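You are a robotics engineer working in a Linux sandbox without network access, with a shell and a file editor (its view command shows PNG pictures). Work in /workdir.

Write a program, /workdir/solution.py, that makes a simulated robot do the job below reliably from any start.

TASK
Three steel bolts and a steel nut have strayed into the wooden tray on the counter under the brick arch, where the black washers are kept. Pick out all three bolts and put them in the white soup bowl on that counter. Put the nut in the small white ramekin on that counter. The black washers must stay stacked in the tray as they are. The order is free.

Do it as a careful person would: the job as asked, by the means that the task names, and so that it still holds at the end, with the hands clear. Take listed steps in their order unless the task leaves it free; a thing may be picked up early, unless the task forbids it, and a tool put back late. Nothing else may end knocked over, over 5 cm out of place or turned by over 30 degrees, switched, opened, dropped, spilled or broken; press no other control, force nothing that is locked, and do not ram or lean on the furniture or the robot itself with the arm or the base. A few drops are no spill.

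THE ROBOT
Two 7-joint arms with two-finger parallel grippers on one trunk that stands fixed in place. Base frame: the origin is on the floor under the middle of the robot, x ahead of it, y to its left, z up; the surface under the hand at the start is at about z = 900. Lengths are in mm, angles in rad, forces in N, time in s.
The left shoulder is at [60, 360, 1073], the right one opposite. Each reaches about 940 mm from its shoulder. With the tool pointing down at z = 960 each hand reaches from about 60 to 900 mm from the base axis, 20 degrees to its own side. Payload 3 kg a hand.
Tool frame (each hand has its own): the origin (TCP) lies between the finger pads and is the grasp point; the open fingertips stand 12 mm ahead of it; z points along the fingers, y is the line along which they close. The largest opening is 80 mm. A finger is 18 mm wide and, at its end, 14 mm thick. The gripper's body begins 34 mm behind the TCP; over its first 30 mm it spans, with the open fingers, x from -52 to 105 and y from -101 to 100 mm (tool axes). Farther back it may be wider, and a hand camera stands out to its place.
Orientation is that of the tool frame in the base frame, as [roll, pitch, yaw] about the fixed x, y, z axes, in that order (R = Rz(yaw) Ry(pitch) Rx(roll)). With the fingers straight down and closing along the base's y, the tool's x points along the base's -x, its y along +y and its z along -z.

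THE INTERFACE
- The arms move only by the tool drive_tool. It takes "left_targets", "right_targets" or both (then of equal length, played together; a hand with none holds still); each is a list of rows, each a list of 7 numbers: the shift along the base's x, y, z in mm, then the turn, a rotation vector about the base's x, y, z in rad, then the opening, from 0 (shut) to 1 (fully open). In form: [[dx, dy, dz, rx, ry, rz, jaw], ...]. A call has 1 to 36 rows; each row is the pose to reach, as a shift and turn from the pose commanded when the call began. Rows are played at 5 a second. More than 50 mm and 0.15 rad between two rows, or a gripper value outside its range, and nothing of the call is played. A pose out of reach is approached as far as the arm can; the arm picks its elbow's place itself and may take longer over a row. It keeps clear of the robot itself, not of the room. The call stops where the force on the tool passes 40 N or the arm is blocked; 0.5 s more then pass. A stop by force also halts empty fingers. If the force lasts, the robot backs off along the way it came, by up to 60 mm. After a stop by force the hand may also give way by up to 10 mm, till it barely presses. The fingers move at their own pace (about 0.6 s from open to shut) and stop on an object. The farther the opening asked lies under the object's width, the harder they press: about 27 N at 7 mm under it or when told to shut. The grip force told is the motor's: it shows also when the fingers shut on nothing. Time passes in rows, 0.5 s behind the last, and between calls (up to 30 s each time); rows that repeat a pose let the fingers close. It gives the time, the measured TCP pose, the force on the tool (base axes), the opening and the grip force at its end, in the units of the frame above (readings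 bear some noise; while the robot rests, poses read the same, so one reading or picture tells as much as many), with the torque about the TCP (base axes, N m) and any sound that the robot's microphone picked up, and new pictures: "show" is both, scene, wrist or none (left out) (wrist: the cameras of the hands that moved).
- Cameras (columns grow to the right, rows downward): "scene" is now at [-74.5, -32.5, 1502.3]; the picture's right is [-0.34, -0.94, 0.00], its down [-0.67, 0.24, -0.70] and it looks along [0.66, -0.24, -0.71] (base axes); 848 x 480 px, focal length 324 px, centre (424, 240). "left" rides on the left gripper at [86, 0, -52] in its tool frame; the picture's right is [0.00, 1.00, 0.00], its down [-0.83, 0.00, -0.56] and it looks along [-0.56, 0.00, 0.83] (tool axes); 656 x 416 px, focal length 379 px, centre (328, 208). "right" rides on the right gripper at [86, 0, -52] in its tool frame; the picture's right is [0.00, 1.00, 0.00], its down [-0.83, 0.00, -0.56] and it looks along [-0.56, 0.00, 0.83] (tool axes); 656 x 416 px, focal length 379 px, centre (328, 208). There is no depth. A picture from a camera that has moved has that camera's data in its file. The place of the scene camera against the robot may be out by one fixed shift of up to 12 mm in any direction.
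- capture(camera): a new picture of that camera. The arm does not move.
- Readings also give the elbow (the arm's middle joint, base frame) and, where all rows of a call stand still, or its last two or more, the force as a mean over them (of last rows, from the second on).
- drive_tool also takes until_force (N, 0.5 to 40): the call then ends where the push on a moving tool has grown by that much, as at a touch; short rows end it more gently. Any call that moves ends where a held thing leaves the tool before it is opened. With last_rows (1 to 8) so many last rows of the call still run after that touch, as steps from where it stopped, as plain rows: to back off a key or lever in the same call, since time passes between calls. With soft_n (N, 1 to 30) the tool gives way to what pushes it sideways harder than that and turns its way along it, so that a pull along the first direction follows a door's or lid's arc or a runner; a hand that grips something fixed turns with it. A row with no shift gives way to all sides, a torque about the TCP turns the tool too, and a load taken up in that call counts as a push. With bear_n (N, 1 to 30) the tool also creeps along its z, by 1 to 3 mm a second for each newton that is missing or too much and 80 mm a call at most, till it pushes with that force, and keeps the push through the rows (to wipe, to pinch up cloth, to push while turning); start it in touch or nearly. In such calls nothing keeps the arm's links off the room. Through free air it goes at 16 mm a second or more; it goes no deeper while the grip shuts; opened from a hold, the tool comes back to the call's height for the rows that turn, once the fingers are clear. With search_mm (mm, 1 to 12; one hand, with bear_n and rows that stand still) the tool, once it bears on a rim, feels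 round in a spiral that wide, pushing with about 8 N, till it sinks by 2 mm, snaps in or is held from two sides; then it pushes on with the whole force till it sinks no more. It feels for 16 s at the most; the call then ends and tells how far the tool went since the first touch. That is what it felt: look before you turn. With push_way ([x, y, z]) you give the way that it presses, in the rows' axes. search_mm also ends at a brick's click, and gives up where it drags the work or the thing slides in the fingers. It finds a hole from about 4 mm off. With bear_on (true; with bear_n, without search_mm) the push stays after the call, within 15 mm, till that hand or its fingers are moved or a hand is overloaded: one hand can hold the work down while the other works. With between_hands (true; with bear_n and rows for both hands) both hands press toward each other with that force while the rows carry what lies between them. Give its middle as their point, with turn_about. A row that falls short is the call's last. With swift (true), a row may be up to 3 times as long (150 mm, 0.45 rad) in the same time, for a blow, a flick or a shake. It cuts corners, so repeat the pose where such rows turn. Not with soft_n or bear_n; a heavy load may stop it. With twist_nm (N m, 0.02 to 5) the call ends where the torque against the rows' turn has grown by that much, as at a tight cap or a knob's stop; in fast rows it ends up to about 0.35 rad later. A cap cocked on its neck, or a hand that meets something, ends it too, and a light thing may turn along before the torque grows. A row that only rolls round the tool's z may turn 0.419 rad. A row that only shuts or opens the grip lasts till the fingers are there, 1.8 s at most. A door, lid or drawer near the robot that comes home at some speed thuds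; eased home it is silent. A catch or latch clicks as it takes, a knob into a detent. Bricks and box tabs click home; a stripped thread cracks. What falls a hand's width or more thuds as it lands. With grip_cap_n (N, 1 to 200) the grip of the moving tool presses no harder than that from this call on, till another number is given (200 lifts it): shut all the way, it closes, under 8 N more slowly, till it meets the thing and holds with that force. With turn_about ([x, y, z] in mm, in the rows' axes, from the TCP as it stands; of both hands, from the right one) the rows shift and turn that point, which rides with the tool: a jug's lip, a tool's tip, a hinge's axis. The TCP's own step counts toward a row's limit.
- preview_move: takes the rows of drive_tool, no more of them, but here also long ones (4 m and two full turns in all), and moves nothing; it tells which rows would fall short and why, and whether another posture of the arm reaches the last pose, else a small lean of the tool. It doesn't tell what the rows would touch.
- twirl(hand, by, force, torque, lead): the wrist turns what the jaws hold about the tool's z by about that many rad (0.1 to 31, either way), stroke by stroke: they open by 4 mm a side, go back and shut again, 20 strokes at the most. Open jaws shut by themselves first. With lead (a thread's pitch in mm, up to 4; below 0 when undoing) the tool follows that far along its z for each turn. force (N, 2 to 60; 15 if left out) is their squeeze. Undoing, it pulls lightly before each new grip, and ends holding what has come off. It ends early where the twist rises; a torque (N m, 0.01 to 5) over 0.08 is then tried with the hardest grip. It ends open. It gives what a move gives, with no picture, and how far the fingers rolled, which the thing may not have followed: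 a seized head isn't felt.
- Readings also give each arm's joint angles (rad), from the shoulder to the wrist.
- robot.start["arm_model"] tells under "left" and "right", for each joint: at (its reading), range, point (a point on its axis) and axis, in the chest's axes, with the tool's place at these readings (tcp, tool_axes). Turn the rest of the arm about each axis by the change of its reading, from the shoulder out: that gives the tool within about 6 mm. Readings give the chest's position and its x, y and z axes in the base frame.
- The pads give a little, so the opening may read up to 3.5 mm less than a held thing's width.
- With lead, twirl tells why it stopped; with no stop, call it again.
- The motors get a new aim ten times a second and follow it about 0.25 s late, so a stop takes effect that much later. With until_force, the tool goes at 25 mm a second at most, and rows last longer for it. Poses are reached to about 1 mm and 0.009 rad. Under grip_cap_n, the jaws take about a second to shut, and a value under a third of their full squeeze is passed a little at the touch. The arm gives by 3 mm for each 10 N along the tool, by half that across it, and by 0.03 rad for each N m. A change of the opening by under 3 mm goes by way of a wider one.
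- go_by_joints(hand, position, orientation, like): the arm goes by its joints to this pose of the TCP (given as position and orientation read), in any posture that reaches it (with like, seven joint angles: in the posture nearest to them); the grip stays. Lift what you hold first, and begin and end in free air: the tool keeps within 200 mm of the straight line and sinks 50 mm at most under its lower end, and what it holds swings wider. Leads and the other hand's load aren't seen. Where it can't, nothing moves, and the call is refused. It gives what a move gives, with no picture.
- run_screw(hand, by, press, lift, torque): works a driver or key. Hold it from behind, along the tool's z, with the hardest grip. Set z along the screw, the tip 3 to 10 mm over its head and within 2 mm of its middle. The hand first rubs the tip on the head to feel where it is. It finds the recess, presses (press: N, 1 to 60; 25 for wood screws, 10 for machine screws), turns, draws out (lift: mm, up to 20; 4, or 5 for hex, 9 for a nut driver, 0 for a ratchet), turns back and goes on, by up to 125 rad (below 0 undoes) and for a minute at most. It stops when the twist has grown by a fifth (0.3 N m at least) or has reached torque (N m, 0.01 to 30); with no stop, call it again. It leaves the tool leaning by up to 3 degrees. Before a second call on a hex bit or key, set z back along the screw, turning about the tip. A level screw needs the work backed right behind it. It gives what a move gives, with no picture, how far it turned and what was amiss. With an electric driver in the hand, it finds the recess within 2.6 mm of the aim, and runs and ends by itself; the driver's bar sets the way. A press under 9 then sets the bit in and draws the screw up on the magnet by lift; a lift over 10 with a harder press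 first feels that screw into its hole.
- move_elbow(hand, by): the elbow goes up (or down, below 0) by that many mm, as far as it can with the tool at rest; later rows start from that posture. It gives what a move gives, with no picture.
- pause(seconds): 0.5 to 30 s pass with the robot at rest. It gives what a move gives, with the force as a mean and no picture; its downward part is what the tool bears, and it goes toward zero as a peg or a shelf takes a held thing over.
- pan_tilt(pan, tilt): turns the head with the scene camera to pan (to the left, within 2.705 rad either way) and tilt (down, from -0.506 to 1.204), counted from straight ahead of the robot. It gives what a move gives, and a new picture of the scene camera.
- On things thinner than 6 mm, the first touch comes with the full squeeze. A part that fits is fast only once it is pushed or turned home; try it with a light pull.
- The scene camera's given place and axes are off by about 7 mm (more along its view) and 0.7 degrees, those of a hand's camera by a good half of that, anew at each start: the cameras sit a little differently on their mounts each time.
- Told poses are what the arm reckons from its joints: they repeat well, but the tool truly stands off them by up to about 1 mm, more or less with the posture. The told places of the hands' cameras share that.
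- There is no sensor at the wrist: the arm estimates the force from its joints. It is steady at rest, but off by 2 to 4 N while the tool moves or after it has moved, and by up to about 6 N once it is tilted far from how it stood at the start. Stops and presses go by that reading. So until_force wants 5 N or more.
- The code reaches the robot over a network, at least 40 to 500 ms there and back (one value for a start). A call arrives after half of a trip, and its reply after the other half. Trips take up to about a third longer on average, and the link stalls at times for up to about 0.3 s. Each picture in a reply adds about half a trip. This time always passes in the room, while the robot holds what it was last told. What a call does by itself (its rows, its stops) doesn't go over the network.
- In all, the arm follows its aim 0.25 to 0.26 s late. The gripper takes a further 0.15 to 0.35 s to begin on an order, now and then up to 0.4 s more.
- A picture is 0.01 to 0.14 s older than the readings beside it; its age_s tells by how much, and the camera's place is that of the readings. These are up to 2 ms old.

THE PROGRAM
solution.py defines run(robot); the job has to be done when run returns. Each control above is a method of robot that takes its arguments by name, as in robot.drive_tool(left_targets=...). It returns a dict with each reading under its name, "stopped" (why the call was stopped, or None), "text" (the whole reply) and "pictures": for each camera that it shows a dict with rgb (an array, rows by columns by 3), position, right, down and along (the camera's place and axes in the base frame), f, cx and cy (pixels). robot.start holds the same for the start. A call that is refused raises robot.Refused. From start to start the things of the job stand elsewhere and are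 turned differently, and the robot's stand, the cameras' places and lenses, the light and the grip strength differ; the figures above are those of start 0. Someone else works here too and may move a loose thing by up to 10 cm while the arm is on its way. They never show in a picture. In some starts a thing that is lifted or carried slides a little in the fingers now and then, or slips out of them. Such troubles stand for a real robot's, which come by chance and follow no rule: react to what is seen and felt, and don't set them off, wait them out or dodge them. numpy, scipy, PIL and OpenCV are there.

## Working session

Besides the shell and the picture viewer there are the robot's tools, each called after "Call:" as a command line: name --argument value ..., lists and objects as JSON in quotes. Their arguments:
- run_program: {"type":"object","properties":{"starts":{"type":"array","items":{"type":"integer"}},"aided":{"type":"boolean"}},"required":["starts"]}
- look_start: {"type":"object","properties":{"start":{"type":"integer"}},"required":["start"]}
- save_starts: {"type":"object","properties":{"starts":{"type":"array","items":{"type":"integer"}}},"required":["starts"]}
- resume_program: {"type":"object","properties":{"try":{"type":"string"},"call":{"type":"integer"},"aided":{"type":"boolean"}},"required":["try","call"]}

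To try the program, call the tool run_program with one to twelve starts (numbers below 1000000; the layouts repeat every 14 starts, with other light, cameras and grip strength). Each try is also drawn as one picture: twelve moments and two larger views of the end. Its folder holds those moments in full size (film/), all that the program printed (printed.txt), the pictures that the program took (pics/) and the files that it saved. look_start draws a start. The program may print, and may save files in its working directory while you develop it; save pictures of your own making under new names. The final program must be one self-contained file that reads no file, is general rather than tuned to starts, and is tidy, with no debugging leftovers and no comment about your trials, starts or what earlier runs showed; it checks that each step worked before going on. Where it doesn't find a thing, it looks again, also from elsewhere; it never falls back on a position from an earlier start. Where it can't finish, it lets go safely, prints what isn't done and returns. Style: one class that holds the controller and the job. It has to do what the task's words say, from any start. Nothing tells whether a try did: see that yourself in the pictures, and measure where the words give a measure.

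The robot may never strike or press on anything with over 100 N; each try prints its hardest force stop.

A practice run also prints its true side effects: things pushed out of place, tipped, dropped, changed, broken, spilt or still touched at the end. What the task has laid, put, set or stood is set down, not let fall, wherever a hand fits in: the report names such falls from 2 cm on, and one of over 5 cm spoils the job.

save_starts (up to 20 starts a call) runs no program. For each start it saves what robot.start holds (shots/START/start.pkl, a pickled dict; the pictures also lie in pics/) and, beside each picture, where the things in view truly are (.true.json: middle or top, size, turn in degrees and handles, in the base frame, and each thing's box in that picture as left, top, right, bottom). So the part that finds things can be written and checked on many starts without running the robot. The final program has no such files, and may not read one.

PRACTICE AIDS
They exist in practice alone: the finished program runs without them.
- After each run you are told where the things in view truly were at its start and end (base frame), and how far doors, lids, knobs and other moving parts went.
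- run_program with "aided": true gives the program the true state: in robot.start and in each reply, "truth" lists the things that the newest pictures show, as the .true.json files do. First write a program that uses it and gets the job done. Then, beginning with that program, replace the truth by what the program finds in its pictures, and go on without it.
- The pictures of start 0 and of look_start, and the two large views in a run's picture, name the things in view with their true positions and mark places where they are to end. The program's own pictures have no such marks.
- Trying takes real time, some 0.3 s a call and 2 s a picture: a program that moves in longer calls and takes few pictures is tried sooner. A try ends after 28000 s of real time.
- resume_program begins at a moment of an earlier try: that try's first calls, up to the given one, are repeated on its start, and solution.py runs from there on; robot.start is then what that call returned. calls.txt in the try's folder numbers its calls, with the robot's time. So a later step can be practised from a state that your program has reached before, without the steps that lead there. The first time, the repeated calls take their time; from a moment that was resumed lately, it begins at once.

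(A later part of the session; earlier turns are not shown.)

```bash
cd /workdir && sed -n 420,780p sol.py
```

```text
        poses = np.tile(guess, (600, 1))
        poses[1:, :2] += self.random.normal(0, 2.5, (599, 2))
        poses[1:, 3] += self.random.normal(0, 0.03 if kind == "bolt" else 0.2, 599)
        if kind == "bolt":
            poses[200:, :2] += self.random.normal(0, 5, (400, 1)) * self.heading(guess[3])
            poses[400:, 3] += np.pi
        return self.evolve([view], kind, poses, np.array([1.5, 1.5, 0, 0.04 if kind == "bolt" else 0.15, 0, 0]), 7)

    def fit_askew(self, views, kind, centre):
        """Sightings, from several views, of a part near a place that may lean, stand on edge or lie on a rim."""
        hazy = [SimpleNamespace(**{**vars(view), "edges": self.blur(view.edges, 2.5)}) for view in views]
        spread, rough = np.array([3, 3, 3, 0.15, 0.2, 0.25]), []
        for spot in self.grid(centre[:2] - 90, centre[:2] + 91, 30.0).reshape(-1, 2):
            low, high = [*(spot - 18), 0, -np.pi, -2.2, -0.5], [*(spot + 18), 0, np.pi, 2.2, 0.5]
            poses = self.random.uniform(low, high, (1500, 6))
            poses[:, 4] = poses[:, 4] / 2 if kind == "bolt" else np.clip(poses[:, 4], 0, np.pi / 2)
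            poses[poses[:, 4] == 0, 5] = 0
            points = self.placed(self.wires[kind].middles[::3], poses)
            poses[:, 2] = (self.support(points) - points[..., 2]).max(1)
            rough.append(self.evolve(hazy, kind, poses, 1.5 * spread, 6))
        crowds = [sighting.pose + self.random.normal(size=(2000, 6)) * spread for sighting in self.ranked(rough)[:8]]
        return self.ranked(self.evolve(views, kind, crowd, spread, 20) for crowd in crowds)

    @staticmethod
    def ranked(sightings):
        return sorted(sightings, key=lambda sighting: -sighting.fit)

    def template(self, kind, angle):
        """A part's outline from above as weights and normals, and the weights of its plain face."""
        along, across = np.moveaxis(self.local(self.grid((-32, -32), (33, 33), 1.0), np.zeros(2), angle), -1, 0)
        if kind == "bolt":
            normal, aside = np.pi / 2, np.where(np.abs(along) < 26, np.abs(across), 99)
            lines, face = np.exp(-(aside - 2.5) ** 2) + 0.5 * np.exp(-(aside - 5) ** 2 / 2), aside < 2
        else:
            normal = np.round(np.arctan2(across, along) / (np.pi / 3)) * np.pi / 3
            outside = along * np.cos(normal) + across * np.sin(normal) - 10.5
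            lines, face = np.exp(-outside ** 2), np.abs(outside + 2.6) < 0.8
        return lines, normal + angle, face / face.sum()

    def part_guesses(self, view, kind, hints):
        """Rough poses of parts that lie flat; those near the hinted places are preferred."""
        level, span = COUNTER + 12, min(1.7 * (view.origin[2] - COUNTER), 280)
        xy = self.grid(view.origin[:2] - span, view.origin[:2] + span, 1.0)
        log, seen = self.from_above(view, xy, level)
        edges = self.edges(log - self.blur(log, 2.5), 0.6, 0.008) * seen[..., None]
        steel = self.sample(view, view.grey, np.dstack([xy, np.full(seen.shape, level)]))
        if kind == "bolt":
            angles = np.arange(40) * np.pi / 40
        else:
            angles, steel = np.arange(5) * np.pi / 15, steel - np.linalg.norm(edges, axis=-1)
        maps = np.array([self.edge_match(edges, lines, normal) + 0.3 * self.correlate(steel, face)
                         for lines, normal, face in (self.template(kind, angle) for angle in angles)])
        roomy = (self.support(xy) < level + 10) | (self.underside(xy) > level)
        merit = maps.max(0) * seen * roomy * (self.inland[self.cell(xy)] > 5)
        peaks = (merit == ndimage.maximum_filter(merit, 11)) & (merit > 0.4)
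        points, yaws = xy[peaks], angles[maps[:, peaks].argmax(0)]
        away = np.min([self.distance(points, hint) for hint in hints], 0)
        height, slope = PARTS[kind].rest
        z = self.floor(points) + height
        points += (points - view.origin[:2]) * ((z + 4.6 - level) / (level - view.origin[2]))[:, None]
        guesses = np.column_stack([points, z, yaws, np.full_like(z, slope), np.zeros_like(z)])
        return guesses[np.argsort(0.002 * np.minimum(away, 130) - merit[peaks])[:16]]

    def shown(self, view, part):
        """The share of a part that a picture shows from near enough, past fingers and walls."""
        face = self.face(part)
        rays = face + np.arange(10, 42, 2)[:, None, None] * (view.origin - face) / (view.origin - face)[:, 2:]
        visible = (self.sunk(rays) < 0).all(0) * self.sample(view, view.clear, face[None])
        return visible.mean() * (np.linalg.norm(part.pose[:3] - view.origin) < 360)

    def credible(self, views, sighting, part):
        """Whether a sighting can be this part: it fits, lies where a part can, and is nothing known already.

        It must fit better on the patterned counter, where a grip has failed, and if it turns up along another part's
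        edges; it may fit less well right where the part is expected.
        """
        face, away = self.face(sighting), self.distance(sighting.pose, part.pose)
        gap = min((np.median(self.distance(face[:, None], self.face(other)).min(1))
                   for other in self.lying() if other is not part), default=np.inf)
        failed = any(self.distance(sighting.pose, grip) < 20 for grip in part.failed_grips)
        needed = (0.42 + 0.1 * (self.floor(sighting.pose) == COUNTER) + 0.1 * failed + 0.14 * (gap < 16 and away > 30)
                  - 0.1 * (away < 6))
        return (sighting.fit > needed and gap > 7 and max(self.shown(view, sighting) for view in views) > 0.65
                and (self.inland[self.cell(face)] > 3).all() and (self.sunk(self.body(sighting)) > 4).mean() < 0.15
                and self.distance(sighting.pose, self.washers.place) > WASHERS.radius)

    def follow_parts(self, view):
        """Corrects the poses of the parts in view, marks those that are gone as lost, and looks for the lost ones."""
        for part in self.lying():
            if self.shown(view, part) > 0.85:
                sighting = self.fit_part(view, part.kind, part.pose)
                part.lost = not self.credible([view], sighting, part)
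                part.pose = part.pose if part.lost else sighting.pose
        for kind in PARTS:
            hints = [part.pose for part in self.parts if part.lost and part.kind == kind]
            guesses = [*hints, *self.part_guesses(view, kind, hints)] if hints else []
            for sighting in self.ranked(self.fit_part(view, kind, guess) for guess in guesses):
                lost = [part for part in self.parts if part.lost and part.kind == kind]
                part = min(lost, key=lambda part: self.distance(part.pose, sighting.pose), default=None)
                if part and self.credible([view], sighting, part):
                    part.pose, part.lost = sighting.pose, False

    def lying(self):
        return [part for part in self.parts if not part.lost and not (self.load and part is self.load.part)]

    def is_home(self, part):
        goal = PARTS[part.kind].goal
        return (self.depth_in(goal, part.pose) > 12
                and self.underside(part.pose) < part.pose[2] < COUNTER + HOLDERS[goal].rim - 10)

    # ---------------------------------------------------------------- motion

    def pose(self, hand):
        roll, pitch, yaw = self.reading[hand + "_orientation"]
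        yaw += 2 * np.pi * np.round((self.yaw[hand] - yaw) / (2 * np.pi))
        return np.array([*self.reading[hand + "_position"], yaw, -pitch, roll % (2 * np.pi) - np.pi])

    def holding(self, hand):
        return self.opening[hand] == 0 and self.reading[hand + "_width"] > 4

    def move(self, hand, *targets, step=40.0, **options):
        """Goes through the poses in straight lines, by at most step mm a row; tells whether it arrived."""
        path = [self.pose(hand)]
        for target in targets:
            change = target - path[-1]
            count = int(max(np.linalg.norm(change[:3]) / step, np.abs(change[3:]).sum() / 0.12)) + 1
            path += list(np.linspace(path[-1], target, count + 1)[1:])
        self.trail = np.array([self.within_reach(hand, pose) for pose in path + path[-1:]])
        for leg in np.array_split(self.trail[1:], -(-len(path) // 24)):
            now = self.pose(hand)
            turns = Rotation.from_matrix(self.frame(leg) @ self.frame(now).T).as_rotvec()
            rows = np.column_stack([leg[:, :3] - now[:3], turns, np.full(len(leg), self.opening[hand] / FULL_OPENING)])
            try:
                self.reading = self.robot.drive_tool(**{hand + "_targets": rows.tolist()}, **options)
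            except self.robot.Refused:
                return False
            self.yaw[hand] = (now[3] + leg[-1, 3]) / 2
            if self.reading["stopped"] and not options and (not self.load or self.holding(hand)):
                self.knocks += 1
            if self.reading["stopped"] or np.linalg.norm((self.pose(hand) - leg[-1]) * [1, 1, 1, 50, 50, 50]) > 6:
                return False
        return True

    def within_reach(self, hand, pose):
        """A pose in free air, drawn toward the shoulder if the arm is too short for it."""
        if pose[2] < CARRY_LEVEL - 3:
            return pose
        inward = np.pad((SHOULDERS[hand][:2] - pose[:2]) / self.distance(pose, SHOULDERS[hand]), (0, 4))
        poses = pose + np.arange(0, 200, 2.0)[:, None] * inward
        return poses[np.argmax(np.linalg.norm(self.wrist(hand, poses), axis=1) < FULL_STRETCH)]

    def set_fingers(self, hand, opening):
        self.opening[hand] = float(min(opening, FULL_OPENING))
        rows = [[0, 0, 0, 0, 0, 0, self.opening[hand] / FULL_OPENING]] * 3
        self.reading = self.robot.drive_tool(**{hand + "_targets": rows})

    def rise(self, hand):
        now = self.pose(hand)
        return now[2] > CARRY_LEVEL - 3 or self.move(hand, self.at_height(now, CARRY_LEVEL), step=15)

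    def travel(self, hand, target, opening=None):
        """Goes to a pose by a way above tray and vessels, and sets the fingers meanwhile."""
        if not self.rise(hand):
            return False
        if opening is not None:
            self.opening[hand] = float(opening)
        return self.move(hand, self.at_height(target, max(target[2], TRAVEL_LEVEL)), target)

    def descend(self, hand, pose, beyond):
        """Lowers the hand gently to a pose and some way beyond, or till it touches."""
        if self.move(hand, pose + 6 * UP, step=5, until_force=7):
            self.move(hand, pose - beyond * UP, step=2, until_force=6)

    def cramp(self, hand):
        """How far upper arm or forearm have rolled away from the plain elbow-up posture."""
        return np.abs(self.reading[hand + "_joint angles"])[[2, 4]].max()

    def park(self, hand):
        """Brings a hand up and out to its own side and straightens the arm there; tells whether it is there."""
        now, rest = self.pose(hand), REST * [1, SIDE[hand], 1, SIDE[hand], 1, 1]
        if np.linalg.norm((now - rest)[:3]) > 40 and self.rise(hand):
            self.move(hand, self.at_height(now + 0.2 * (rest - now), max(now[2], COUNTER + 190)), rest)
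        if self.cramp(hand) > 0.5 and self.pose(hand)[2] > COUNTER + 180:
            with suppress(self.robot.Refused):
                self.reading = self.robot.go_by_joints(hand=hand, position=rest[:3].tolist(), like=REST_JOINTS,
                                                       orientation=[np.pi, -float(rest[4]), float(rest[3])])
                self.yaw[hand] = rest[3]
        return np.linalg.norm((self.pose(hand) - rest)[:3]) <= 40

    def use(self, hand):
        """Makes room for a hand to work, if it is safe to go on."""
        if self.knocks >= MAX_KNOCKS:
            raise RuntimeError("something unseen keeps stopping the hands")
        if not any(self.park(OTHER[hand]) for _ in range(2)):
            raise RuntimeError(f"the {OTHER[hand]} hand cannot get out of the way")
        if self.cramp(hand) > 1.0 and not self.load:
            self.park(hand)
        self.hand = hand

    # -------------------------------------------------------------- planning

    def wrist(self, hand, poses):
        """Where the wrist is at these poses, from the shoulder."""
        along = self.tool_axes(poses)[..., 2]
        arm = poses[:, :3] - WRIST_BEHIND * along - SHOULDERS[hand]
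        across = arm - (arm * along).sum(1, keepdims=True) * along
        return arm - WRIST_ASIDE * across / np.linalg.norm(across, axis=1, keepdims=True)

    def reaches(self, hand, poses):
        """Whether the arm gets to these poses with the elbow up, the wrist bent down and the hand's twist in range."""
        x, y, z = self.wrist(hand, poses).T
        stretch, bearing = np.sqrt(x * x + y * y + z * z), np.arctan2(y, x)
        fold = np.arccos(np.clip((stretch ** 2 + FOREARM ** 2 - UPPER_ARM ** 2) / (2 * stretch * FOREARM), -1, 1))
        slope = np.arcsin(z / stretch) - fold - 0.21
        forearm = np.column_stack([np.cos(slope)[:, None] * self.heading(bearing), np.sin(slope)])
        x, y, z = np.einsum("ni,nij->jn", forearm, self.tool_axes(poses))
        skew = (np.arctan2(y, x) - poses[:, 3] + bearing + np.pi) % (2 * np.pi) - np.pi
        twist = SIDE[hand] * (poses[:, 3] - bearing + skew)
        return (stretch < FULL_STRETCH) & (z < np.cos(0.3)) & (np.abs(skew) < 0.9) & (twist > -0.3) & (twist < 3.9)

    def workable(self, hand, poses):
        return self.reaches(hand, poses) & self.reaches(hand, poses + 70 * UP)

    def map_heights(self, skip):
        """Maps the height of all known things but one part, widened by each of the margins."""
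        stack = self.distance(self.cells, self.washers.place) < WASHERS.radius + 5
        heights = np.where(stack, WASHERS.top + 4, self.support(self.cells))
        for part in self.lying():
            if part is not skip:
                points = self.body(part)
                for offset in product((-1, 0, 1), repeat=2):
                    np.maximum.at(heights, self.cell(points[:, :2] + offset), points[:, 2])
        self.skylines = {margin: cv2.dilate(heights, cv2.getStructuringElement(cv2.MORPH_ELLIPSE, [2 * margin + 1] * 2))
                         for margin in (WIDE_MARGIN, TIGHT_MARGIN)}

    @staticmethod
    def hand_points(opening, width):
        """Points under fingers, body and camera, and on the fingertips' way as they shut to a width, in the tool's axes."""
        profile = [(7, FINGERTIP), (14, FINGERTIP), (16, -7), (19, -11), (22, -16), (26, -22)]
        profile += [(-inward, FINGERTIP) for inward in np.arange(0, (opening - width) / 2, 6)]
        fingers = [(x, side * (opening / 2 + y), z) for x, side in product((-9, 0, 9), (-1, 1)) for y, z in profile]
        body = [(x, y, z) for y in np.linspace(-101, 101, 27) for x, z in ((-27, -60), (-18, -34), (18, -34), (27, -60))]
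        ends = [(x, y, -34) for x, y in product((-9, 0, 9), (-101, 101))]
        profile = ((-52, -80), (-52, -63), (-52, -46), (-42, -46), (-32, -46), (75, -56), (85, -50), (95, -43), (105, -37))
        fittings = [(x, y, z) for y in np.linspace(-21, 21, 5) for x, z in profile]
        return np.array(fingers + body + ends + fittings, float)

    def lowest(self, poses, points, margin=WIDE_MARGIN):
        """For each pose, the least height of the tool at which these points of it stay clear."""
        offsets = points @ self.tool_axes(poses).swapaxes(1, 2)
        return (self.skylines[margin][self.cell(poses[:, None, :3] + offsets)] - offsets[..., 2]).max(1) + 2

    def pinches(self, part):
        """The ways to shut the fingers on a part: (heading, its width before and after, places along its axis, cost)."""
        frame = self.frame(part.pose)
        if part.kind == "bolt":
            styles = [(0, 10, 10, (4, -4, 10, -12, -20), 0), (0, 18, 18, (24,), 20)]
            styles += [(side * skew, 10 + 26 * skew, 10, (0, -6, 6, -14), 28 * skew) for side in (-1, 1) for skew in (0.35, 0.7)]
            return [(part.pose[3] + np.pi / 2 + skew, *rest) for skew, *rest in styles]
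        faces = [(frame[:, 0], 10)] + [(frame[:, 1:] @ self.heading(k * np.pi / 6), 21) for k in (1, 3, 5)]
        return [(np.arctan2(y, x) + skew, width + 6 * abs(skew) + 10 * abs(z), width, (0,), 24 * abs(skew) + 30 * abs(z))
                for (x, y, z), width in faces if abs(z) < 0.7 for skew in (0, -0.25, 0.25, 0.5)]

    def plan_grips(self, hand, part):
        """The hand's grips on a part that stay clear of all else, the best first."""
        plans, axis, body = [], self.frame(part.pose)[:, 0], self.body(part)
        for (closing, span, width, slides, penalty), gap in product(self.pinches(part), (13, 8, 4)):
            opening = span + 2 * gap
            yaw, pitch, roll, slide = self.choices(closing % np.pi + np.pi * np.arange(-2.5, 2), PITCHES,
                                                        (0, -0.1, 0.1, -0.2, 0.2), slides)
            spots = part.pose[:3] + slide[:, None] * axis
            poses = np.column_stack([spots, yaw, pitch, roll])
            along = self.tool_axes(poses)[..., 2]
            poses[:, :3] -= 7 * along
            lowest = self.lowest(poses, self.hand_points(opening, width))
            poses[:, 2] = np.maximum(lowest, spots[:, 2])
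            bite = FINGERTIP - ((spots - poses[:, :3]) * along).sum(1)
            under_palm = np.einsum("nki,ni->nk", poses[:, None, :3] - body, along).max(1) < 28
            cost = (penalty + 0.8 * (13 - gap) + 0.3 * np.abs(slide - slides[0]) + 3 * np.maximum(5 - bite, 0)
                    + self.awkwardness(poses, part.failed_grips))
            plans += [SimpleNamespace(hand=hand, pose=poses[i], opening=opening, width=width, cost=cost[i],
                                      grounded=lowest[i] > spots[i, 2])
                      for i in np.flatnonzero((bite > 0.5) & under_palm & self.workable(hand, poses))]
        return sorted(plans, key=lambda plan: plan.cost)

    @staticmethod
    def awkwardness(poses, failures):
        """The cost of leaning and turning the hand, and of coming close to a pose that has failed."""
        yaw, pitch, roll = poses[:, 3:].T
        repeats = sum(np.exp(-(((poses - failed) / [8, 8, 20, 0.3, 0.3, 0.15]) ** 2).sum(1)) for failed in failures)
        return 2 * np.abs(yaw) + 30 * pitch ** 2 + 20 * np.maximum(-pitch, 0) + 40 * np.abs(roll) + 15 * repeats

    def plan_drag(self, spots, shift, failures=(), shares=(0, 0.5, 1)):
        """How shut fingertips can rest on one of the spots, clear of all else at these shares of a shift; or None."""
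        index, yaw, pitch, x, y = self.choices(range(len(spots)), np.arange(-3.6, 3.7, 0.15), PITCHES,
                                                    (0, -5, 5), (0, -9, 9))
        tips = np.column_stack([np.clip(x - 200 * pitch, -9, 9), y, np.full_like(x, FINGERTIP)])
        poses = np.column_stack([spots[index.astype(int)], yaw, pitch, np.zeros_like(x)])
        cost = 0.2 * self.distance(poses, spots.mean(0)) + 0.4 * (np.abs(x) + np.abs(y))
        poses[:, :3] -= np.einsum("nij,nj->ni", self.tool_axes(poses), tips)
        cost += self.awkwardness(poses, failures)
        shift, points = np.pad(shift, (0, 4)), self.hand_points(NEARLY_SHUT, 0)
        able = np.array([self.workable(hand, poses) & self.workable(hand, poses + shift) for hand in HANDS])
        for margin in (WIDE_MARGIN, TIGHT_MARGIN):
            clear = np.flatnonzero(able.any(0))
            for share in shares:
                if len(clear):
                    clear = clear[self.lowest(poses[clear] + share * shift, points, margin) <= poses[clear, 2]]
            if len(clear):
                best = clear[np.argmin(cost[clear])]
                return SimpleNamespace(hand=HANDS[np.argmax(able[:, best])], pose=poses[best], shift=shift)
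        return None

    def plan_freeing(self, part):
        """A drag that takes a hemmed-in part to where it has more room, or None."""
        level = self.floor(part.pose) + 3
        blocked = ((self.skylines[TIGHT_MARGIN] > level) & (self.underside(self.cells) < level + 15)) | (self.inland < 30)
        covered = blocked | (self.skylines[TIGHT_MARGIN] > level)
        length, angle = self.choices((20, 35), np.arange(16) * np.pi / 8)
        shifts = length[:, None] * self.heading(angle)
        ways = self.cell(self.body(part)[:, :2] + np.linspace(0, shifts, 9)[:, :, None])
        clearance, room = self.gap_map(blocked)[ways], self.gap_map(covered)[ways]
        passable = (clearance >= np.minimum(clearance[0], 3) - 1.5).all((0, 2))
        merit = np.minimum(room, 40).min(2) + np.minimum(room, 40).mean(2)
        gain = (merit[-1] - merit[0] - 0.1 * length) * passable
        plans = (self.plan_drag(self.face(part) + UP[:3], shifts[i], part.failed_grips)
                 for i in np.argsort(-gain)[:3] if gain[i] > 0)
        return next(filter(None, plans), None)

    def plan_uncovering(self, part):
        """A short drag of the bowl by its floor, away from a part that lies under its wall; or None."""
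        bowl, shifts = self.places["bowl"][:2], BOWL_SHIFT * self.heading(np.arange(24) * np.pi / 12)
        spare = -np.max([self.depth_in(name, bowl + shifts) for name in HOLDERS if name != "bowl"], 0)
        spare = np.minimum(spare, self.inland[self.cell(bowl + shifts)]) - HOLDERS["bowl"].round
        gain = (self.distance(bowl + shifts, part.pose) - self.distance(bowl, part.pose)) * (spare > 4)
        xy = bowl + np.vstack([[0, 0], 20 * self.heading(np.arange(8) * np.pi / 4)])
        plans = (self.plan_drag(np.column_stack([xy, self.support(xy) + pile]), shifts[np.argmax(gain)], shares=(0,))
                 for pile in (3, 18, 28) if gain.max() > 10)
        return next(filter(None, plans), None)

    def in_hand(self, part, pose, width):
        """How a part sits in a hand that grips it at this pose."""
        axes = self.tool_axes(pose)
        points = (self.body(part) - pose[:3]) @ axes
        return SimpleNamespace(part=part, width=width, points=points, middle=(part.pose[:3] - pose[:3]) @ axes,
                               frame=axes.T @ self.frame(part.pose), yaw=pose[3])

    def plan_release(self, hand, load, spots, spot_costs):
        """The pose over one of the spots from which the load has the least way left to settle, or None."""
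        options = product(range(len(spots)), SIDE[hand] * np.arange(-1.2, 3.7, 0.15), np.arange(-0.2, 0.85, 0.1))
        index, yaw, pitch = np.array(list(options)).T
        xy, rest = spots[index.astype(int)], self.floor(spots).min() + PARTS[load.part.kind].rest[0]
        poses = np.column_stack([xy, np.full_like(yaw, rest), yaw, pitch, np.zeros_like(yaw)])
        poses[:, :3] -= self.tool_axes(poses) @ load.middle
        cost = spot_costs[index.astype(int)] + 2 * np.abs(yaw - load.yaw) + 10 * pitch ** 2
        keep = self.workable(hand, poses)
        if not keep.any():
            return None
        poses, cost = poses[keep], cost[keep]
        pile = self.lowest(poses, load.points) - poses[:, 2]
        fall = np.maximum(self.lowest(poses, self.hand_points(load.width + 6, load.width)) - poses[:, 2], pile)
```

```bash
cd /workdir && sed -n 780,1120p sol.py; cat dev_base.py dev_u.py dev_s.py u.py ed.py summ.sh show.py
```

```text
        fall = np.maximum(self.lowest(poses, self.hand_points(load.width + 6, load.width)) - poses[:, 2], pile)
        cost += fall + pile + 3 * np.maximum(fall - 15, 0)
        best = np.argmin(cost)
        return SimpleNamespace(pose=poses[best] + fall[best] * UP, fall=fall[best], pile=pile[best], cost=cost[best])

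    def plan_delivery(self, hand, load):
        """A release in the part's vessel; while more are to come, it keeps off the middle."""
        goal = PARTS[load.part.kind].goal
        offsets = np.array(list(product(np.linspace(-1, 1, 7), repeat=2))) * (18 if goal == "bowl" else 9)
        more = sum(part.kind == load.part.kind and not self.is_home(part) for part in self.parts) > 1
        costs = 0.3 * np.abs(np.linalg.norm(offsets, axis=1) - 18 * more)
        plan = self.plan_release(hand, load, self.places[goal][:2] + offsets, costs)
        return plan if plan and plan.fall < 42 else None

    def plan_relay(self, hand, load):
        """A release on bare counter, away from its border, where both hands reach."""
        spots = self.grid((450, -270), (790, 271), 15.0).reshape(-1, 2)
        gaps = [self.distance(spots, part.pose) - 30 for part in self.lying()]
        room, inland = np.min([self.room[self.cell(spots)], *gaps], 0), self.inland[self.cell(spots)]
        cost = (0.5 * np.maximum(70 - room, 0) + 10 * np.maximum(42 - room, 0) + 0.7 * np.maximum(110 - inland, 0)
                + 0.02 * self.distance(spots, self.pose(hand)) + 0.3 * np.maximum(self.shared_reach(spots) - 740, 0)
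                + sum(0.3 * np.maximum(115 + self.depth_in(shape.goal, spots), 0) for shape in PARTS.values()))
        best = np.argsort(cost)[:40]
        return self.plan_release(hand, load, spots[best], cost[best])

    def shared_reach(self, xy):
        return np.max([self.distance(xy, shoulder) for shoulder in SHOULDERS.values()], 0)

    def plan_route(self, hand, load, end):
        """A pose to pass so that the load keeps off the washers, the wrong vessel, the tray's rim and the counter's border."""
        start, shifts = self.pose(hand), self.grid((-150, -150), (151, 151), 15.0).reshape(-1, 2)
        vias = (start + end) / 2 + np.pad(shifts, ((0, 0), (0, 4)))
        paths = np.concatenate([np.linspace(start, vias, 25), np.linspace(vias, end, 25)]).swapaxes(0, 1)
        poses = paths.reshape(-1, 6)
        points = poses[:, None, :3] + load.points[::5] @ self.tool_axes(poses).swapaxes(1, 2)
        depth = self.depth_in("tray", points)
        risk = (1 + 0.5 * np.maximum(60 - self.distance(points, self.washers.place).min(1), 0)
                + 0.2 * np.maximum(60 - self.inland[self.cell(poses)], 0) + 2 * ((depth.min(1) < 10) & (depth.max(1) > 0))
                + sum(2 * (self.depth_in(PARTS[kind].goal, poses) > -40) for kind in PARTS if kind != load.part.kind)
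                + 100 * ~self.reaches(hand, poses))
        cost = (self.distance(paths[:, 1:], paths[:, :-1]) * risk.reshape(len(vias), -1)[:, 1:]).sum(1)
        return vias[np.argmin(cost + 0.01 * np.linalg.norm(shifts, axis=1))]

    def plan_transfer(self, part):
        """The best grip on a part, and whether the part must go by way of the counter."""
        self.map_heights(part)
        options = []
        for hand in HANDS:
            grips = self.plan_grips(hand, part)
            by_pitch = {round(grip.pose[4], 1): grip for grip in reversed(grips)}
            for grip in sorted(by_pitch.values(), key=lambda grip: grip.cost)[:4]:
                delivery = self.plan_delivery(hand, self.in_hand(part, grip.pose, grip.width))
                if delivery:
                    options.append((grip.cost + delivery.cost + 5 * (hand != self.hand), grip, False))
            if grips:
                options.append((grips[0].cost + (150 if self.shared_reach(part.pose) < 770 else 60), grips[0], True))
        return min(options, key=lambda option: option[0])[1:] if options else (None, False)

    def plan_view(self, hand, point, height, yaw, slant=(0, 0)):
        """A pose in reach, near this yaw, from which the camera looks at a point; or None.

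        The line of sight's level part is as near to the slant as can be, and the hand keeps over mapped counter.
        """
        yaws, pitch, roll = self.choices(yaw + np.arange(-3.2, 3.3, 0.1), np.arange(0, 1.25, 0.05),
                                              (0, -0.35, 0.35, -0.7, 0.7))
        poses = np.column_stack([np.zeros((len(yaws), 3)), yaws, pitch, roll])
        axes = self.tool_axes(poses)
        camera, sight, corners = axes @ CAMERA, axes @ SIGHT, HAND_CORNERS @ axes.swapaxes(1, 2)
        above = height + camera[:, 2] - np.minimum(corners[..., 2].min(1), 0)
        poses[:, :3] = [*point[:2], COUNTER] - camera + sight * (above / sight[:, 2])[:, None]
        unmapped = ~self.open[self.cell(poses[:, None, :3] + corners)]
        cost = np.abs(yaws - yaw) + 0.7 * np.abs(roll) + 10 * ((sight[:, :2] - slant) ** 2).sum(1) + unmapped.sum(1)
        cost[~self.reaches(hand, poses)] = np.inf
        return poses[np.argmin(cost)] if np.isfinite(cost.min()) else None

    # --------------------------------------------------------------- looking

    def look(self):
        view = self.capture(self.hand)
        self.follow_holders(view)
        if not self.shifted:
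            self.follow_parts(view)
        return view

    def look_at(self, point, height, slant=(0, 0)):
        """Looks at a point from a height, with the hand in use if that is handy; gives the view, or None."""
        handy = self.load or self.distance(point, SHOULDERS[self.hand]) < 860
        hand = self.hand if handy else min(HANDS, key=lambda hand: self.distance(point, SHOULDERS[hand]))
        x, y = point[:2] - SHOULDERS[hand][:2]
        pose = self.plan_view(hand, point, height, np.arctan2(y, x), slant)
        if pose is None:
            return None
        self.use(hand)
        self.travel(hand, pose, None if self.load else FULL_OPENING)
        return self.look()

    def survey(self):
        """Calibrates the cameras, maps the counter and finds the tray and the vessels."""
        views = [self.make_view(hand, self.robot.start["pictures"][hand]) for hand in HANDS]
        for stations in SURVEYS:
            for hand, *pose in stations:
                arrived = self.move(hand, np.array([*pose, 0]) + COUNTER * UP)
                views.append(self.capture(hand))
                if not arrived:
                    self.use(OTHER[hand])
            self.calibrate(views)
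            self.map_counter(views)
            self.places = {name: self.locate(views, name, AREA) for name in HOLDERS}
            missing = [name for name in HOLDERS if self.places[name] is None]
            if not missing:
                self.map_room()
                return
        raise RuntimeError(f"the {' and the '.join(missing)} could not be found")

    def take_stock(self):
        """Finds the washers and the parts in the tray."""
        views = (self.look_at(self.places["tray"], height) for height in (200, 280))
        view = next((view for view in views if self.find_washers(view)), None)
        if view is None:
            raise RuntimeError("the washers could not be found")
        self.washers, middle = self.find_washers(view), self.places["tray"]
        for kind, shape in PARTS.items():
            guess = [*middle[:2], self.floor(middle) + shape.rest[0], 0, shape.rest[1], 0]
            self.parts += [SimpleNamespace(kind=kind, pose=np.array(guess), lost=True, attempts=0, failed_grips=[])
                           for _ in range(shape.count)]
        self.follow_parts(view)

    def find_holder(self, name):
        """Finds a holder again that seems to have been moved; what lay in it has gone along."""
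        print(f"The {name} is not seen where it was; looking for it.")
        old, views = self.places[name], []
        for height, slant in ((200, (0, 0)), (260, (-0.2, 0)), (330, (0.1, 0)), (330, (-0.2, 0))):
            views += filter(None, [self.look_at(old, height, slant)])
            new = self.locate(views, name, old[:2] + [[-height], [height]]) if len(views) > 1 else None
            if new is not None:
                break
        else:
            raise RuntimeError(f"the {name} could not be found again")
        if self.distance(new, old) < 5:
            self.least_fit[name] /= 2
        for part in self.parts:
            part.pose[:2] += (new - old)[:2] * (self.depth_in(name, part.pose) > 0 and self.floor(part.pose) > COUNTER)
        self.places[name] = new
        self.shifted.discard(name)
        self.map_room()
        if name == "tray":
            self.washers = self.find_washers(views[-1]) or self.washers

    def find_holders(self):
        for name in HOLDERS:
            if name in self.shifted:
                self.find_holder(name)

    def stations(self, spot):
        """Heights and slants for looking at a spot; near the bowl, the last ones look in under its wall."""
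        stations = [(spot, 170, (0, 0)), (spot, 130, (-0.33, 0)), (spot, 130, (0, -0.33))]
        bowl = self.places["bowl"][:2]
        if self.distance(spot, bowl) < 125:
            side = np.arctan2(*(spot - bowl)[::-1])
            stations += [(bowl + 75 * out, 110, -0.65 * out) for out in self.heading(side + np.array([0, 0.8, -0.8]))]
        return stations

    def search(self, part):
        """Looks for a lost part from several sides, first where it was last and then further around."""
        print(f"Looking for a {part.kind}.")
        ring = part.pose[:2] + 160 * self.heading(part.attempts + np.arange(6) * np.pi / 3)
        for spot in (part.pose[:2].copy(), *ring[self.inland[self.cell(ring)] > 20]):
            views = []
            for station in self.stations(spot):
                views += filter(None, [self.look_at(*station)])
                if self.shifted or not (part.lost or part.attempts > 3):
                    return
            for sighting in self.fit_askew(views[:3], part.kind, spot) if len(views) > 1 else ():
                if sighting.fit > 0.5 and self.credible(views[:3], sighting, part):
                    part.pose, part.lost = sighting.pose, False
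                    break
            if not part.lost:
                return
        part.attempts += MAX_ATTEMPTS // 2

    # ------------------------------------------------------------------- job

    def pick(self, part, grip):
        """Looks once more from just above the part and grips it; tells whether it is in the hand."""
        hand, planned, face = grip.hand, part.pose.copy(), self.face(part)
        self.use(hand)
        if not self.travel(hand, grip.pose + 45 * UP, grip.opening):
            part.failed_grips.append(grip.pose)
            return False
        self.look()
        if part.lost or self.shifted or self.distance(self.face(part), face).max() > 6:
            print(f"The {part.kind} does not lie as planned for; starting over.")
            return False
        target = grip.pose + np.pad((part.pose - planned)[:2], (0, 4))
        if self.move(hand, target + 35 * UP):
            self.descend(hand, target, 12 if grip.grounded else 1.6)
        if self.pose(hand)[2] < target[2] + 3:
            self.move(hand, self.at_height(target, self.pose(hand)[2] + 1.6))
            self.set_fingers(hand, 0)
            width = self.reading[hand + "_width"]
            if self.holding(hand) and width < grip.width + 2.5:
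                self.load = self.in_hand(part, self.pose(hand), width)
                return True
            self.set_fingers(hand, min(width + 15, grip.opening))
        print(f"The fingers did not get the {part.kind}, or not it alone; looking again.")
        part.failed_grips.append(target)
        part.lost = True
        return False

    def set_down(self, relay):
        """Carries the load to its vessel or to the counter, checks the place from above and lets go down there."""
        hand, load, goal = self.hand, self.load, PARTS[self.load.part.kind].goal
        for _ in range(6):
            self.use(hand)
            risen = self.rise(hand)
            if not self.holding(hand):
                return False
            if not risen:
                continue
            self.find_holders()
            self.map_heights(load.part)
            plan = (None if relay else self.plan_delivery(hand, load)) or self.plan_relay(hand, load)
            if plan is None or not self.holding(hand):
                return False
            above, planned = self.at_height(plan.pose, CARRY_LEVEL), self.places[goal]
            if not self.move(hand, self.plan_route(hand, load, above), above, step=25):
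                continue
            self.follow_holders(self.capture(hand))
            shift = np.pad((self.places[goal] - planned)[:2], (0, 4))
            if self.shifted or not self.move(hand, above + shift - 5 * UP) or not self.holding(hand):
                continue
            self.descend(hand, plan.pose + shift, 0)
            if self.holding(hand) and self.pose(hand)[2] - plan.pose[2] < max(35 - plan.fall, 4):
                self.release(plan.pile - 2)
                return True
        return False

    def release(self, pile=0.0):
        self.set_fingers(self.hand, self.reading[self.hand + "_width"] + 7)
        self.note_landing(self.pose(self.hand), pile)

    def note_landing(self, pose, pile=0.0):
        """Notes where to expect the load, which left the hand at this pose; it counts as lost till it is seen."""
        part, axes = self.load.part, self.tool_axes(pose)
        middle, frame = pose[:3] + axes @ self.load.middle, axes @ self.load.frame
        (height, slope), yaw = PARTS[part.kind].rest, np.arctan2(-frame[0, 1], frame[1, 1])
        part.pose = np.array([*middle[:2], self.floor(middle) + height + pile, yaw, slope, 0])
        part.lost, self.load = True, None

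    def let_go(self):
        """Sets the load down on bare counter, or failing that where the hand is."""
        self.map_heights(self.load.part)
        plan = self.plan_relay(self.hand, self.load)
        if plan:
            self.travel(self.hand, self.at_height(plan.pose, CARRY_LEVEL))
        self.descend(self.hand, self.at_height(self.pose(self.hand), COUNTER + FINGERTIP + 3), 0)
        self.release()

    def drag(self, plan, force):
        """Rests the fingertips on a thing and draws it along; tells whether they went the whole way."""
        hand = plan.hand
        self.use(hand)
        if not self.travel(hand, plan.pose + 45 * UP, NEARLY_SHUT):
            return False
        self.descend(hand, plan.pose, 16)
        touched = self.reading["stopped"] and self.pose(hand)[2] < plan.pose[2] + 8
        return touched and self.move(hand, self.pose(hand) + plan.shift, step=3, bear_n=force)

    def free(self, part):
        """Makes room round a part that no grip fits; it counts as lost till it is seen again."""
        plan, part.lost = self.plan_freeing(part), True
        if plan:
            print(f"There is no room to grip the {part.kind}; drawing it into the open.")
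            if self.drag(plan, 5):
                part.pose = part.pose + plan.shift
            else:
                part.failed_grips.append(plan.pose)
        elif not self.bowl_drawn and self.underside(self.body(part)).max() > COUNTER:
            print(f"The {part.kind} lies under the bowl's wall; easing the bowl aside.")
            plan, self.bowl_drawn = self.plan_uncovering(part), True
            if plan:
                self.drag(plan, 10)
                self.shifted.add("bowl")

    def transfer(self, part):
        """Takes a part to its vessel or to the other hand's reach, and looks where it has come to lie."""
        grip, relay = self.plan_transfer(part)
        if grip is None:
            self.free(part)
            return
        if not self.pick(part, grip):
            return
        if not self.set_down(relay):
            if self.holding(self.hand):
                self.let_go()
            else:
                print(f"The {part.kind} slipped out of the fingers.")
                row = np.argmin(np.linalg.norm(self.trail - self.pose(self.hand), axis=1))
                self.note_landing(self.trail[max(row - SLIP_FELT_AFTER_ROWS, 0)])
        pose = self.plan_view(self.hand, part.pose, 110, self.pose(self.hand)[3])
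        if pose is not None and self.travel(self.hand, pose, FULL_OPENING):
            self.look()

    def unfinished(self):
        return [part for part in self.parts if part.lost or not self.is_home(part)]

    def order(self, part):
        """Parts are taken from the bowl's side on; one that gives trouble waits till the others are out of the way."""
        return part.attempts // 4, not part.attempts, self.distance(part.pose, self.places["bowl"])

    def sort_parts(self):
        while True:
            self.find_holders()
            todo = [part for part in self.unfinished() if part.attempts < MAX_ATTEMPTS]
            if not todo:
                return
            part = min(todo, key=self.order)
            if part.lost:
                self.search(part)
            if not part.lost and not self.shifted and not self.is_home(part):
                self.transfer(part)
            part.attempts += 1

    def check_washers(self):
        now = self.find_washers(self.look_at(self.places["tray"], 200))
        if not now or now.area > 1.5 * self.washers.area or self.distance(now.place, self.washers.place) > 15:
            raise RuntimeError("the washers were not seen to stand as they did")

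    def work(self):
        faults = []
        try:
            self.survey()
            self.take_stock()
            self.sort_parts()
            for shape in PARTS.values():
                self.look_at(self.places[shape.goal], 130)
            self.sort_parts()
            self.check_washers()
        except (RuntimeError, self.robot.Refused) as error:
            faults.append(str(error) if self.parts else f"{error}, so nothing was moved")
        if self.load:


import pickle, time, traceback, builtins
DBG=[]
def dbg(*a):
    DBG.append(' '.join(str(x) for x in a).replace('np.float64','').replace('array',''))
def print(*a):
    dbg('PRINT',*a); str(a[0]).startswith(("Done","Not done")) and builtins.print(*a)
class Proxy:
    def __init__(s, robot):
        s.r=robot; s.start=robot.start; s.Refused=robot.Refused; s.log=[]; s.last=robot.start; s.n=0
        s.rec(robot.start)
    def rec(s,rep):
        if 'left_position' in rep: s.last=rep
        s.truth=rep.get('truth') or s.__dict__.get('truth')
        for c,p in rep.get('pictures',{}).items():
            s.log.append(dict(n=s.n,cam=c,pic={k:v for k,v in p.items() if k!='rgb'},truth=rep.get('truth'),reading={k:v for k,v in s.last.items() if k not in('pictures','text','truth','arm_model')}))
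    def __getattr__(s,name):
        def f(**kw):
            rep=getattr(s.r,name)(**kw); s.n+=1; s.rec(rep)
            if name=='drive_tool':
                h='left' if 'left_targets' in kw else 'right'
                extra=[l.replace('the force on the tool changed by as much as was asked','TOUCH').split('; the commanded')[0] for l in rep['text'].split('\n') if not l.startswith(('left_','right_','chest','head','time','taken')) and 'joints allow' not in l]
                dbg('   [%d t=%s]'%(s.n,rep['time_s']),h[0],len(kw[h+'_targets']),rep[h+'_position'],rep[h+'_orientation'],rep[h+'_ft_force'],rep[h+'_width'],rep[h+'_finger_force'],' | '.join(extra)[:260])
            return rep
        return f
def dev_run(robot,cls):
    np.set_printoptions(suppress=True,linewidth=200)
    p=Proxy(robot)
    try: cls(p).work()
    finally:
        pickle.dump(p.log,open('log.pkl','wb')); open('debug.txt','w').write('\n'.join(DBG)+'\n')
class Logged(Sorter):
    def truth(s,name):
        return [np.array(t['centre']) for t in (s.robot.truth or []) if t['name']==name and 'centre' in t]
    def err(s,name,p):
        T=s.truth(name)
        return min((p[:2]-t[:2] for t in T),key=np.linalg.norm).round(1) if T else None
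    def follow_parts(s,view):
        t=time.process_time(); super().follow_parts(view)
        dbg('parts [%d]'%s.robot.n,'%.1fs'%(time.process_time()-t),*[(p.kind[0],'LOST' if p.lost else '',p.pose[:3].round().astype(int),round(p.pose[3],2),s.err(p.kind,p.pose)) for p in s.parts if p.lost or s.shown(view,p)>.6])
    def credible(s,view,si,part):
        r=super().credible(view,si,part)
        if r or si.fit>.42 or not part.lost: dbg('     sight',si.kind,si.pose[:3].round(),si.pose[3:].round(2) if len(view)>1 else '','%.2f'%si.fit,bool(r))
        return r
    def refine_place(s,views,name,place):
        r=super().refine_place(views,name,place)
        if r[2]>.15: dbg('     holder',name,r[0].round(2),'fit %.2f seen %.2f'%r[1:],s.err({'tray':'fruit tray','bowl':'soup bowl'}.get(name,name),r[0]))
        return r
    def plan_transfer(s,part):
        t=time.process_time(); p,r=super().plan_transfer(part)
        dbg('choose',part.kind,part.pose.round(2),p and (p.hand,p.pose.round(2),p.opening,round(p.cost,1),p.grounded),'RELAY' if r else '',round(time.process_time()-t,1)); return p,r
    def plan_release(s,*a):
        r=super().plan_release(*a)
        if s.load and r: dbg('release',r.pose.round(2),'fall %.1f pile %.1f'%(r.fall,r.pile))
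        return r
    def find_washers(s,v):
        r=super().find_washers(v); dbg('washers',r and (r.place.round(),r.area,s.err('tap washer',r.place))); return r
def run(robot): dev_run(robot,Logged)
def _drag(s,plan,force):
    dbg('PRINT drag',plan.hand,plan.pose.round(2),plan.shift[:2].round(),force); r=Sorter.drag(s,plan,force); dbg('PRINT dragged',bool(r)); return r
Logged.drag=_drag
class Stress(Logged):
    rng=None
    def plan_route(s,hand,load,end):
        via=super().plan_route(hand,load,end)
        if s.rng is None: s.rng=np.random.default_rng(int(s.robot.start['left_position'][0]*10))
        p=load.part
        s.drop=getattr(p,'drops',0)<1 and s.rng.random()<.8
        if s.drop: p.drops=1
        return via
    drop=False
    def move(s,hand,*targets,**kw):
        if not s.drop: return super().move(hand,*targets,**kw)
        s.drop=False; real=s.robot.drive_tool
        def fake(**k):
            rows=np.array(k[hand+'_targets']); xy=s.pose(hand)[:2]+rows[:,:2]
            d=np.min([np.abs(s.depth_in(n,xy)+(0 if n=='tray' else 8)) for n in HOLDERS],0)
            w=np.where(d<20,4.,1.); i=s.rng.choice(len(rows),p=w/w.sum())
            dbg('DROP',s.load.part.kind,xy[i].round(),[round(float(s.depth_in(n,xy[i]))) for n in HOLDERS])
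            rows=rows[:i+4]; rows[max(i-1,0):,6]=.45
            rep=real(**{hand+'_targets':rows.tolist()}); rep['stopped']='drop'; s.opening[hand]=36.
            return rep
        s.robot.drive_tool=fake
        try: return super().move(hand,*targets,**kw)
        finally: del s.robot.drive_tool
def run(robot): dev_run(robot,Stress)
import sys,time
from data import *
exec(open('sol.py').read())
class Off(Sorter):
    def holding(self,hand): return 4<self.reading[hand+'_width']<70 and self.reading[hand+'_finger_force']>10
TN={'tray':'fruit tray','bowl':'soup bowl','ramekin':'ramekin'}
def setup(run):
    L=load(run); S=Off(SimpleNamespace(start={}))
    def mk(e):
        S.reading=e['reading']; v=S.make_view(e['cam'],e['pic']); v.e=e; return v
    n=10 if run<'runs/007' else 8 if run<'runs/008' else 12
    f=run.replace('runs/','dbg/')+'.s2'
    if os.path.exists(f):
        S.mounts,S.casts,b,S.places=pickle.load(open(f,'rb')); S.bare=np.unpackbits(b).reshape(720,1420)>0
    else:
        V=[mk(e) for e in L[:n]]; S.calibrate(V); S.map_counter(V); S.places={name:S.locate(V,name,AREA) for name in HOLDERS}
        pickle.dump((S.mounts,S.casts,np.packbits(S.bare),S.places),open(f,'wb'))
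    S.map_room(); S.washers=SimpleNamespace(place=S.places['tray'][:2],area=400)
    return S,L,mk,n
def save(f,im): cv2.imwrite('dbg/'+f,np.clip(im,0,255).astype('u1')[...,::-1] if im.ndim==3 else np.clip(im,0,255).astype('u1'))
def byfile(L,s): return next(e for e in L if s in e['file'].split('/')[-1])
def edit(f,*pairs):
    s=open(f).read()
    for a,b in pairs:
        assert s.count(a)==1,(s.count(a),a)
        s=s.replace(a,b)
    open(f,'w').write(s)
def method(f,name,new):
    import re
    s=open(f).read()
    m=re.search(r'(    @staticmethod\n)?    def %s\(.*?\n(?=\n(    def |    @|    # --|\ndef ))'%name,s,re.S)
    assert m,name
    new=new.strip('\n')
    open(f,'w').write(s[:m.start()]+(new+'\n' if new else '')+s[m.end()+(0 if new else 1):])
for d in "$@"; do echo "== $d"; grep -h "^choose\|^release\|PRINT\|out of reach\|stopped in\|^washers\|^DROP" $d/debug.txt | grep -v TOUCH | sed 's/np.True_/G/; s/np.False_/F/; s/  */ /g; s/[(),]//g' | cut -c1-190; done
import sys,subprocess
from data import *
fs=[]
for a in sys.argv[3:]:
    r,k=a.split(':'); fs.append(load('runs/'+r)[int(k)]['file'])
subprocess.run(['python3','mont.py','dbg/m.png',sys.argv[1],sys.argv[2],*fs])
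```

```bash
cd /workdir && sed -n 1115,1135p sol.py; cat data.py; ls runs | tail -20; ls runs/015*55* ; grep -n "sight\|PRINT\|DROP\|^parts\|^washers" runs/015*55*/debug.txt | cut -c1-200 | sed -n 1,200p | grep -n "nut\|PRINT\|DROP\|wash" | head -100
```

```text
                self.look_at(self.places[shape.goal], 130)
            self.sort_parts()
            self.check_washers()
        except (RuntimeError, self.robot.Refused) as error:
            faults.append(str(error) if self.parts else f"{error}, so nothing was moved")
        if self.load:
            self.let_go()
        for hand in (self.hand, OTHER[self.hand]):
            self.park(hand)
        faults += [f"a {part.kind} {'was not seen' if part.lost else 'is not'} in the {PARTS[part.kind].goal}"
                   for part in self.unfinished()]
        print(f"Not done: {'; '.join(faults)}." if faults else "Done: the bolts and the nut are in their vessels.")


def run(robot):
    Sorter(robot).work()
import pickle,glob,cv2,numpy as np,os
np.set_printoptions(suppress=True,precision=2,linewidth=200)
def load(run):
    L=[e for e in pickle.load(open(run+'/log.pkl','rb')) if e['cam']!='scene']
    for c in ('left','right'):
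        fs=sorted(glob.glob(f"{run}/pics/*_{c}.png")); es=[e for e in L if e['cam']==c]
        assert len(fs)==len(es),(run,len(fs),len(es))
        for e,f in zip(es,fs): e['file']=f; e['pic']['rgb']=cv2.imread(f)[:,:,::-1].copy()
    return L
def things(e,name): return [t for t in e['truth'] if t['name']==name]
011_start30
011_start31
011_start32
011_start34
011_start38
011_start41
012_start41
013_start42
013_start43
013_start47
013_start49
013_start50
013_start55
014_start55
015_start41
015_start42
015_start43
015_start47
015_start50
015_start55
calls.txt
debug.txt
film
film.png
log.pkl
pics
printed.txt
solution.py
2:19:washers (([742.,  96.], dtype=float32), np.int64(380), ([0., 1.]))
3:20:washers (([742.,  96.], dtype=float32), np.int64(380), ([0., 1.]))
7:24:     sight nut [703. 156. 911.]  0.93 True
12:32:PRINT The bolt does not lie as planned for; starting over.
13:34:PRINT There is no room to grip the bolt; drawing it into the open.
14:35:PRINT drag left [727.93  -8.13 928.92   1.2    0.1    0.  ] [-25.  25.] 5
15:41:PRINT dragged True
16:42:PRINT Looking for a bolt.
19:49:     sight nut [703. 155. 911.]  0.92 True
24:63:DROP bolt [ 616. -144.] [-117, 68, -210]
25:65:PRINT The bolt slipped out of the fingers.
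30:83:DROP bolt [705. -53.] [-19, -58, -310]
31:85:PRINT The bolt slipped out of the fingers.
41:121:     sight nut [701. 156. 911.]  0.90 True
43:130:DROP nut [635.  81.] [-13, -158, -435]
44:132:PRINT The nut slipped out of the fingers.
46:136:PRINT Looking for a nut.
47:139:     sight nut [744.  96. 911.]  0.67 False
50:146:     sight nut [639. -40. 905.]  0.53 True
52:152:     sight nut [635. -35. 905.]  0.23 False
54:154:PRINT The nut does not lie as planned for; starting over.
55:155:PRINT Looking for a nut.
57:162:     sight nut [639. -50. 905.]  0.49 False
58:163:     sight nut [590. -53. 905.]  0.49 False
59:164:     sight nut [638. -47. 905.]  0.48 False
62:170:     sight nut [593. -52. 905.]  0.45 False
65:176:     sight nut [590. -49. 905.]  0.44 False
69:182:     sight nut [592. -46. 905.]  0.44 False
70:183:     sight nut [636. -41. 905.]  0.44 True
72:189:     sight nut [636. -35. 905.]  0.24 False
74:191:PRINT The nut does not lie as planned for; starting over.
75:192:PRINT Looking for a nut.
77:199:     sight nut [639. -50. 905.]  0.49 False
78:200:     sight nut [591. -53. 905.]  0.47 False
79:201:     sight nut [638. -48. 905.]  0.44 False
82:207:     sight nut [593. -52. 905.]  0.45 False
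85:213:     sight nut [590. -49. 905.]  0.44 False
89:219:     sight nut [637. -42. 905.]  0.46 True
91:225:     sight nut [639. -46. 905.]  0.20 False
93:227:PRINT The nut does not lie as planned for; starting over.
95:234:     sight nut [753. 100. 911.]  0.43 True
97:243:DROP bolt [610.  80.] [-38, -155, -434]
98:245:PRINT The bolt slipped out of the fingers.
107:275:PRINT There is no room to grip the nut; drawing it into the open.
108:276:PRINT drag left [768.61 102.31 929.84  -0.     0.1    0.  ] [32. 13.] 5
109:281:PRINT dragged True
110:282:PRINT Looking for a nut.
111:286:     sight nut [760. 102. 911.]  0.69 True
113:290:     sight nut [758. 103. 911.]  0.67 True
115:294:     sight nut [762. 101. 911.]  0.67 True
117:296:     sight nut [762. 103. 913.] [ 3.47 -1.24 -0.23] 0.72 True
118:301:     sight nut [757. 102. 913.]  0.73 True
120:303:PRINT The nut does not lie as planned for; starting over.
121:308:     sight nut [757. 103. 913.]  0.77 True
123:327:     sight nut [ 634. -402.  911.]  0.47 True
129:337:     sight nut [ 632. -403.  911.]  0.43 True
132:342:washers (([680., 104.], dtype=float32), np.int64(243), ([ 33.5, 503.5]))
133:344:PRINT Not done: the washers were not seen to stand as they did.
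```

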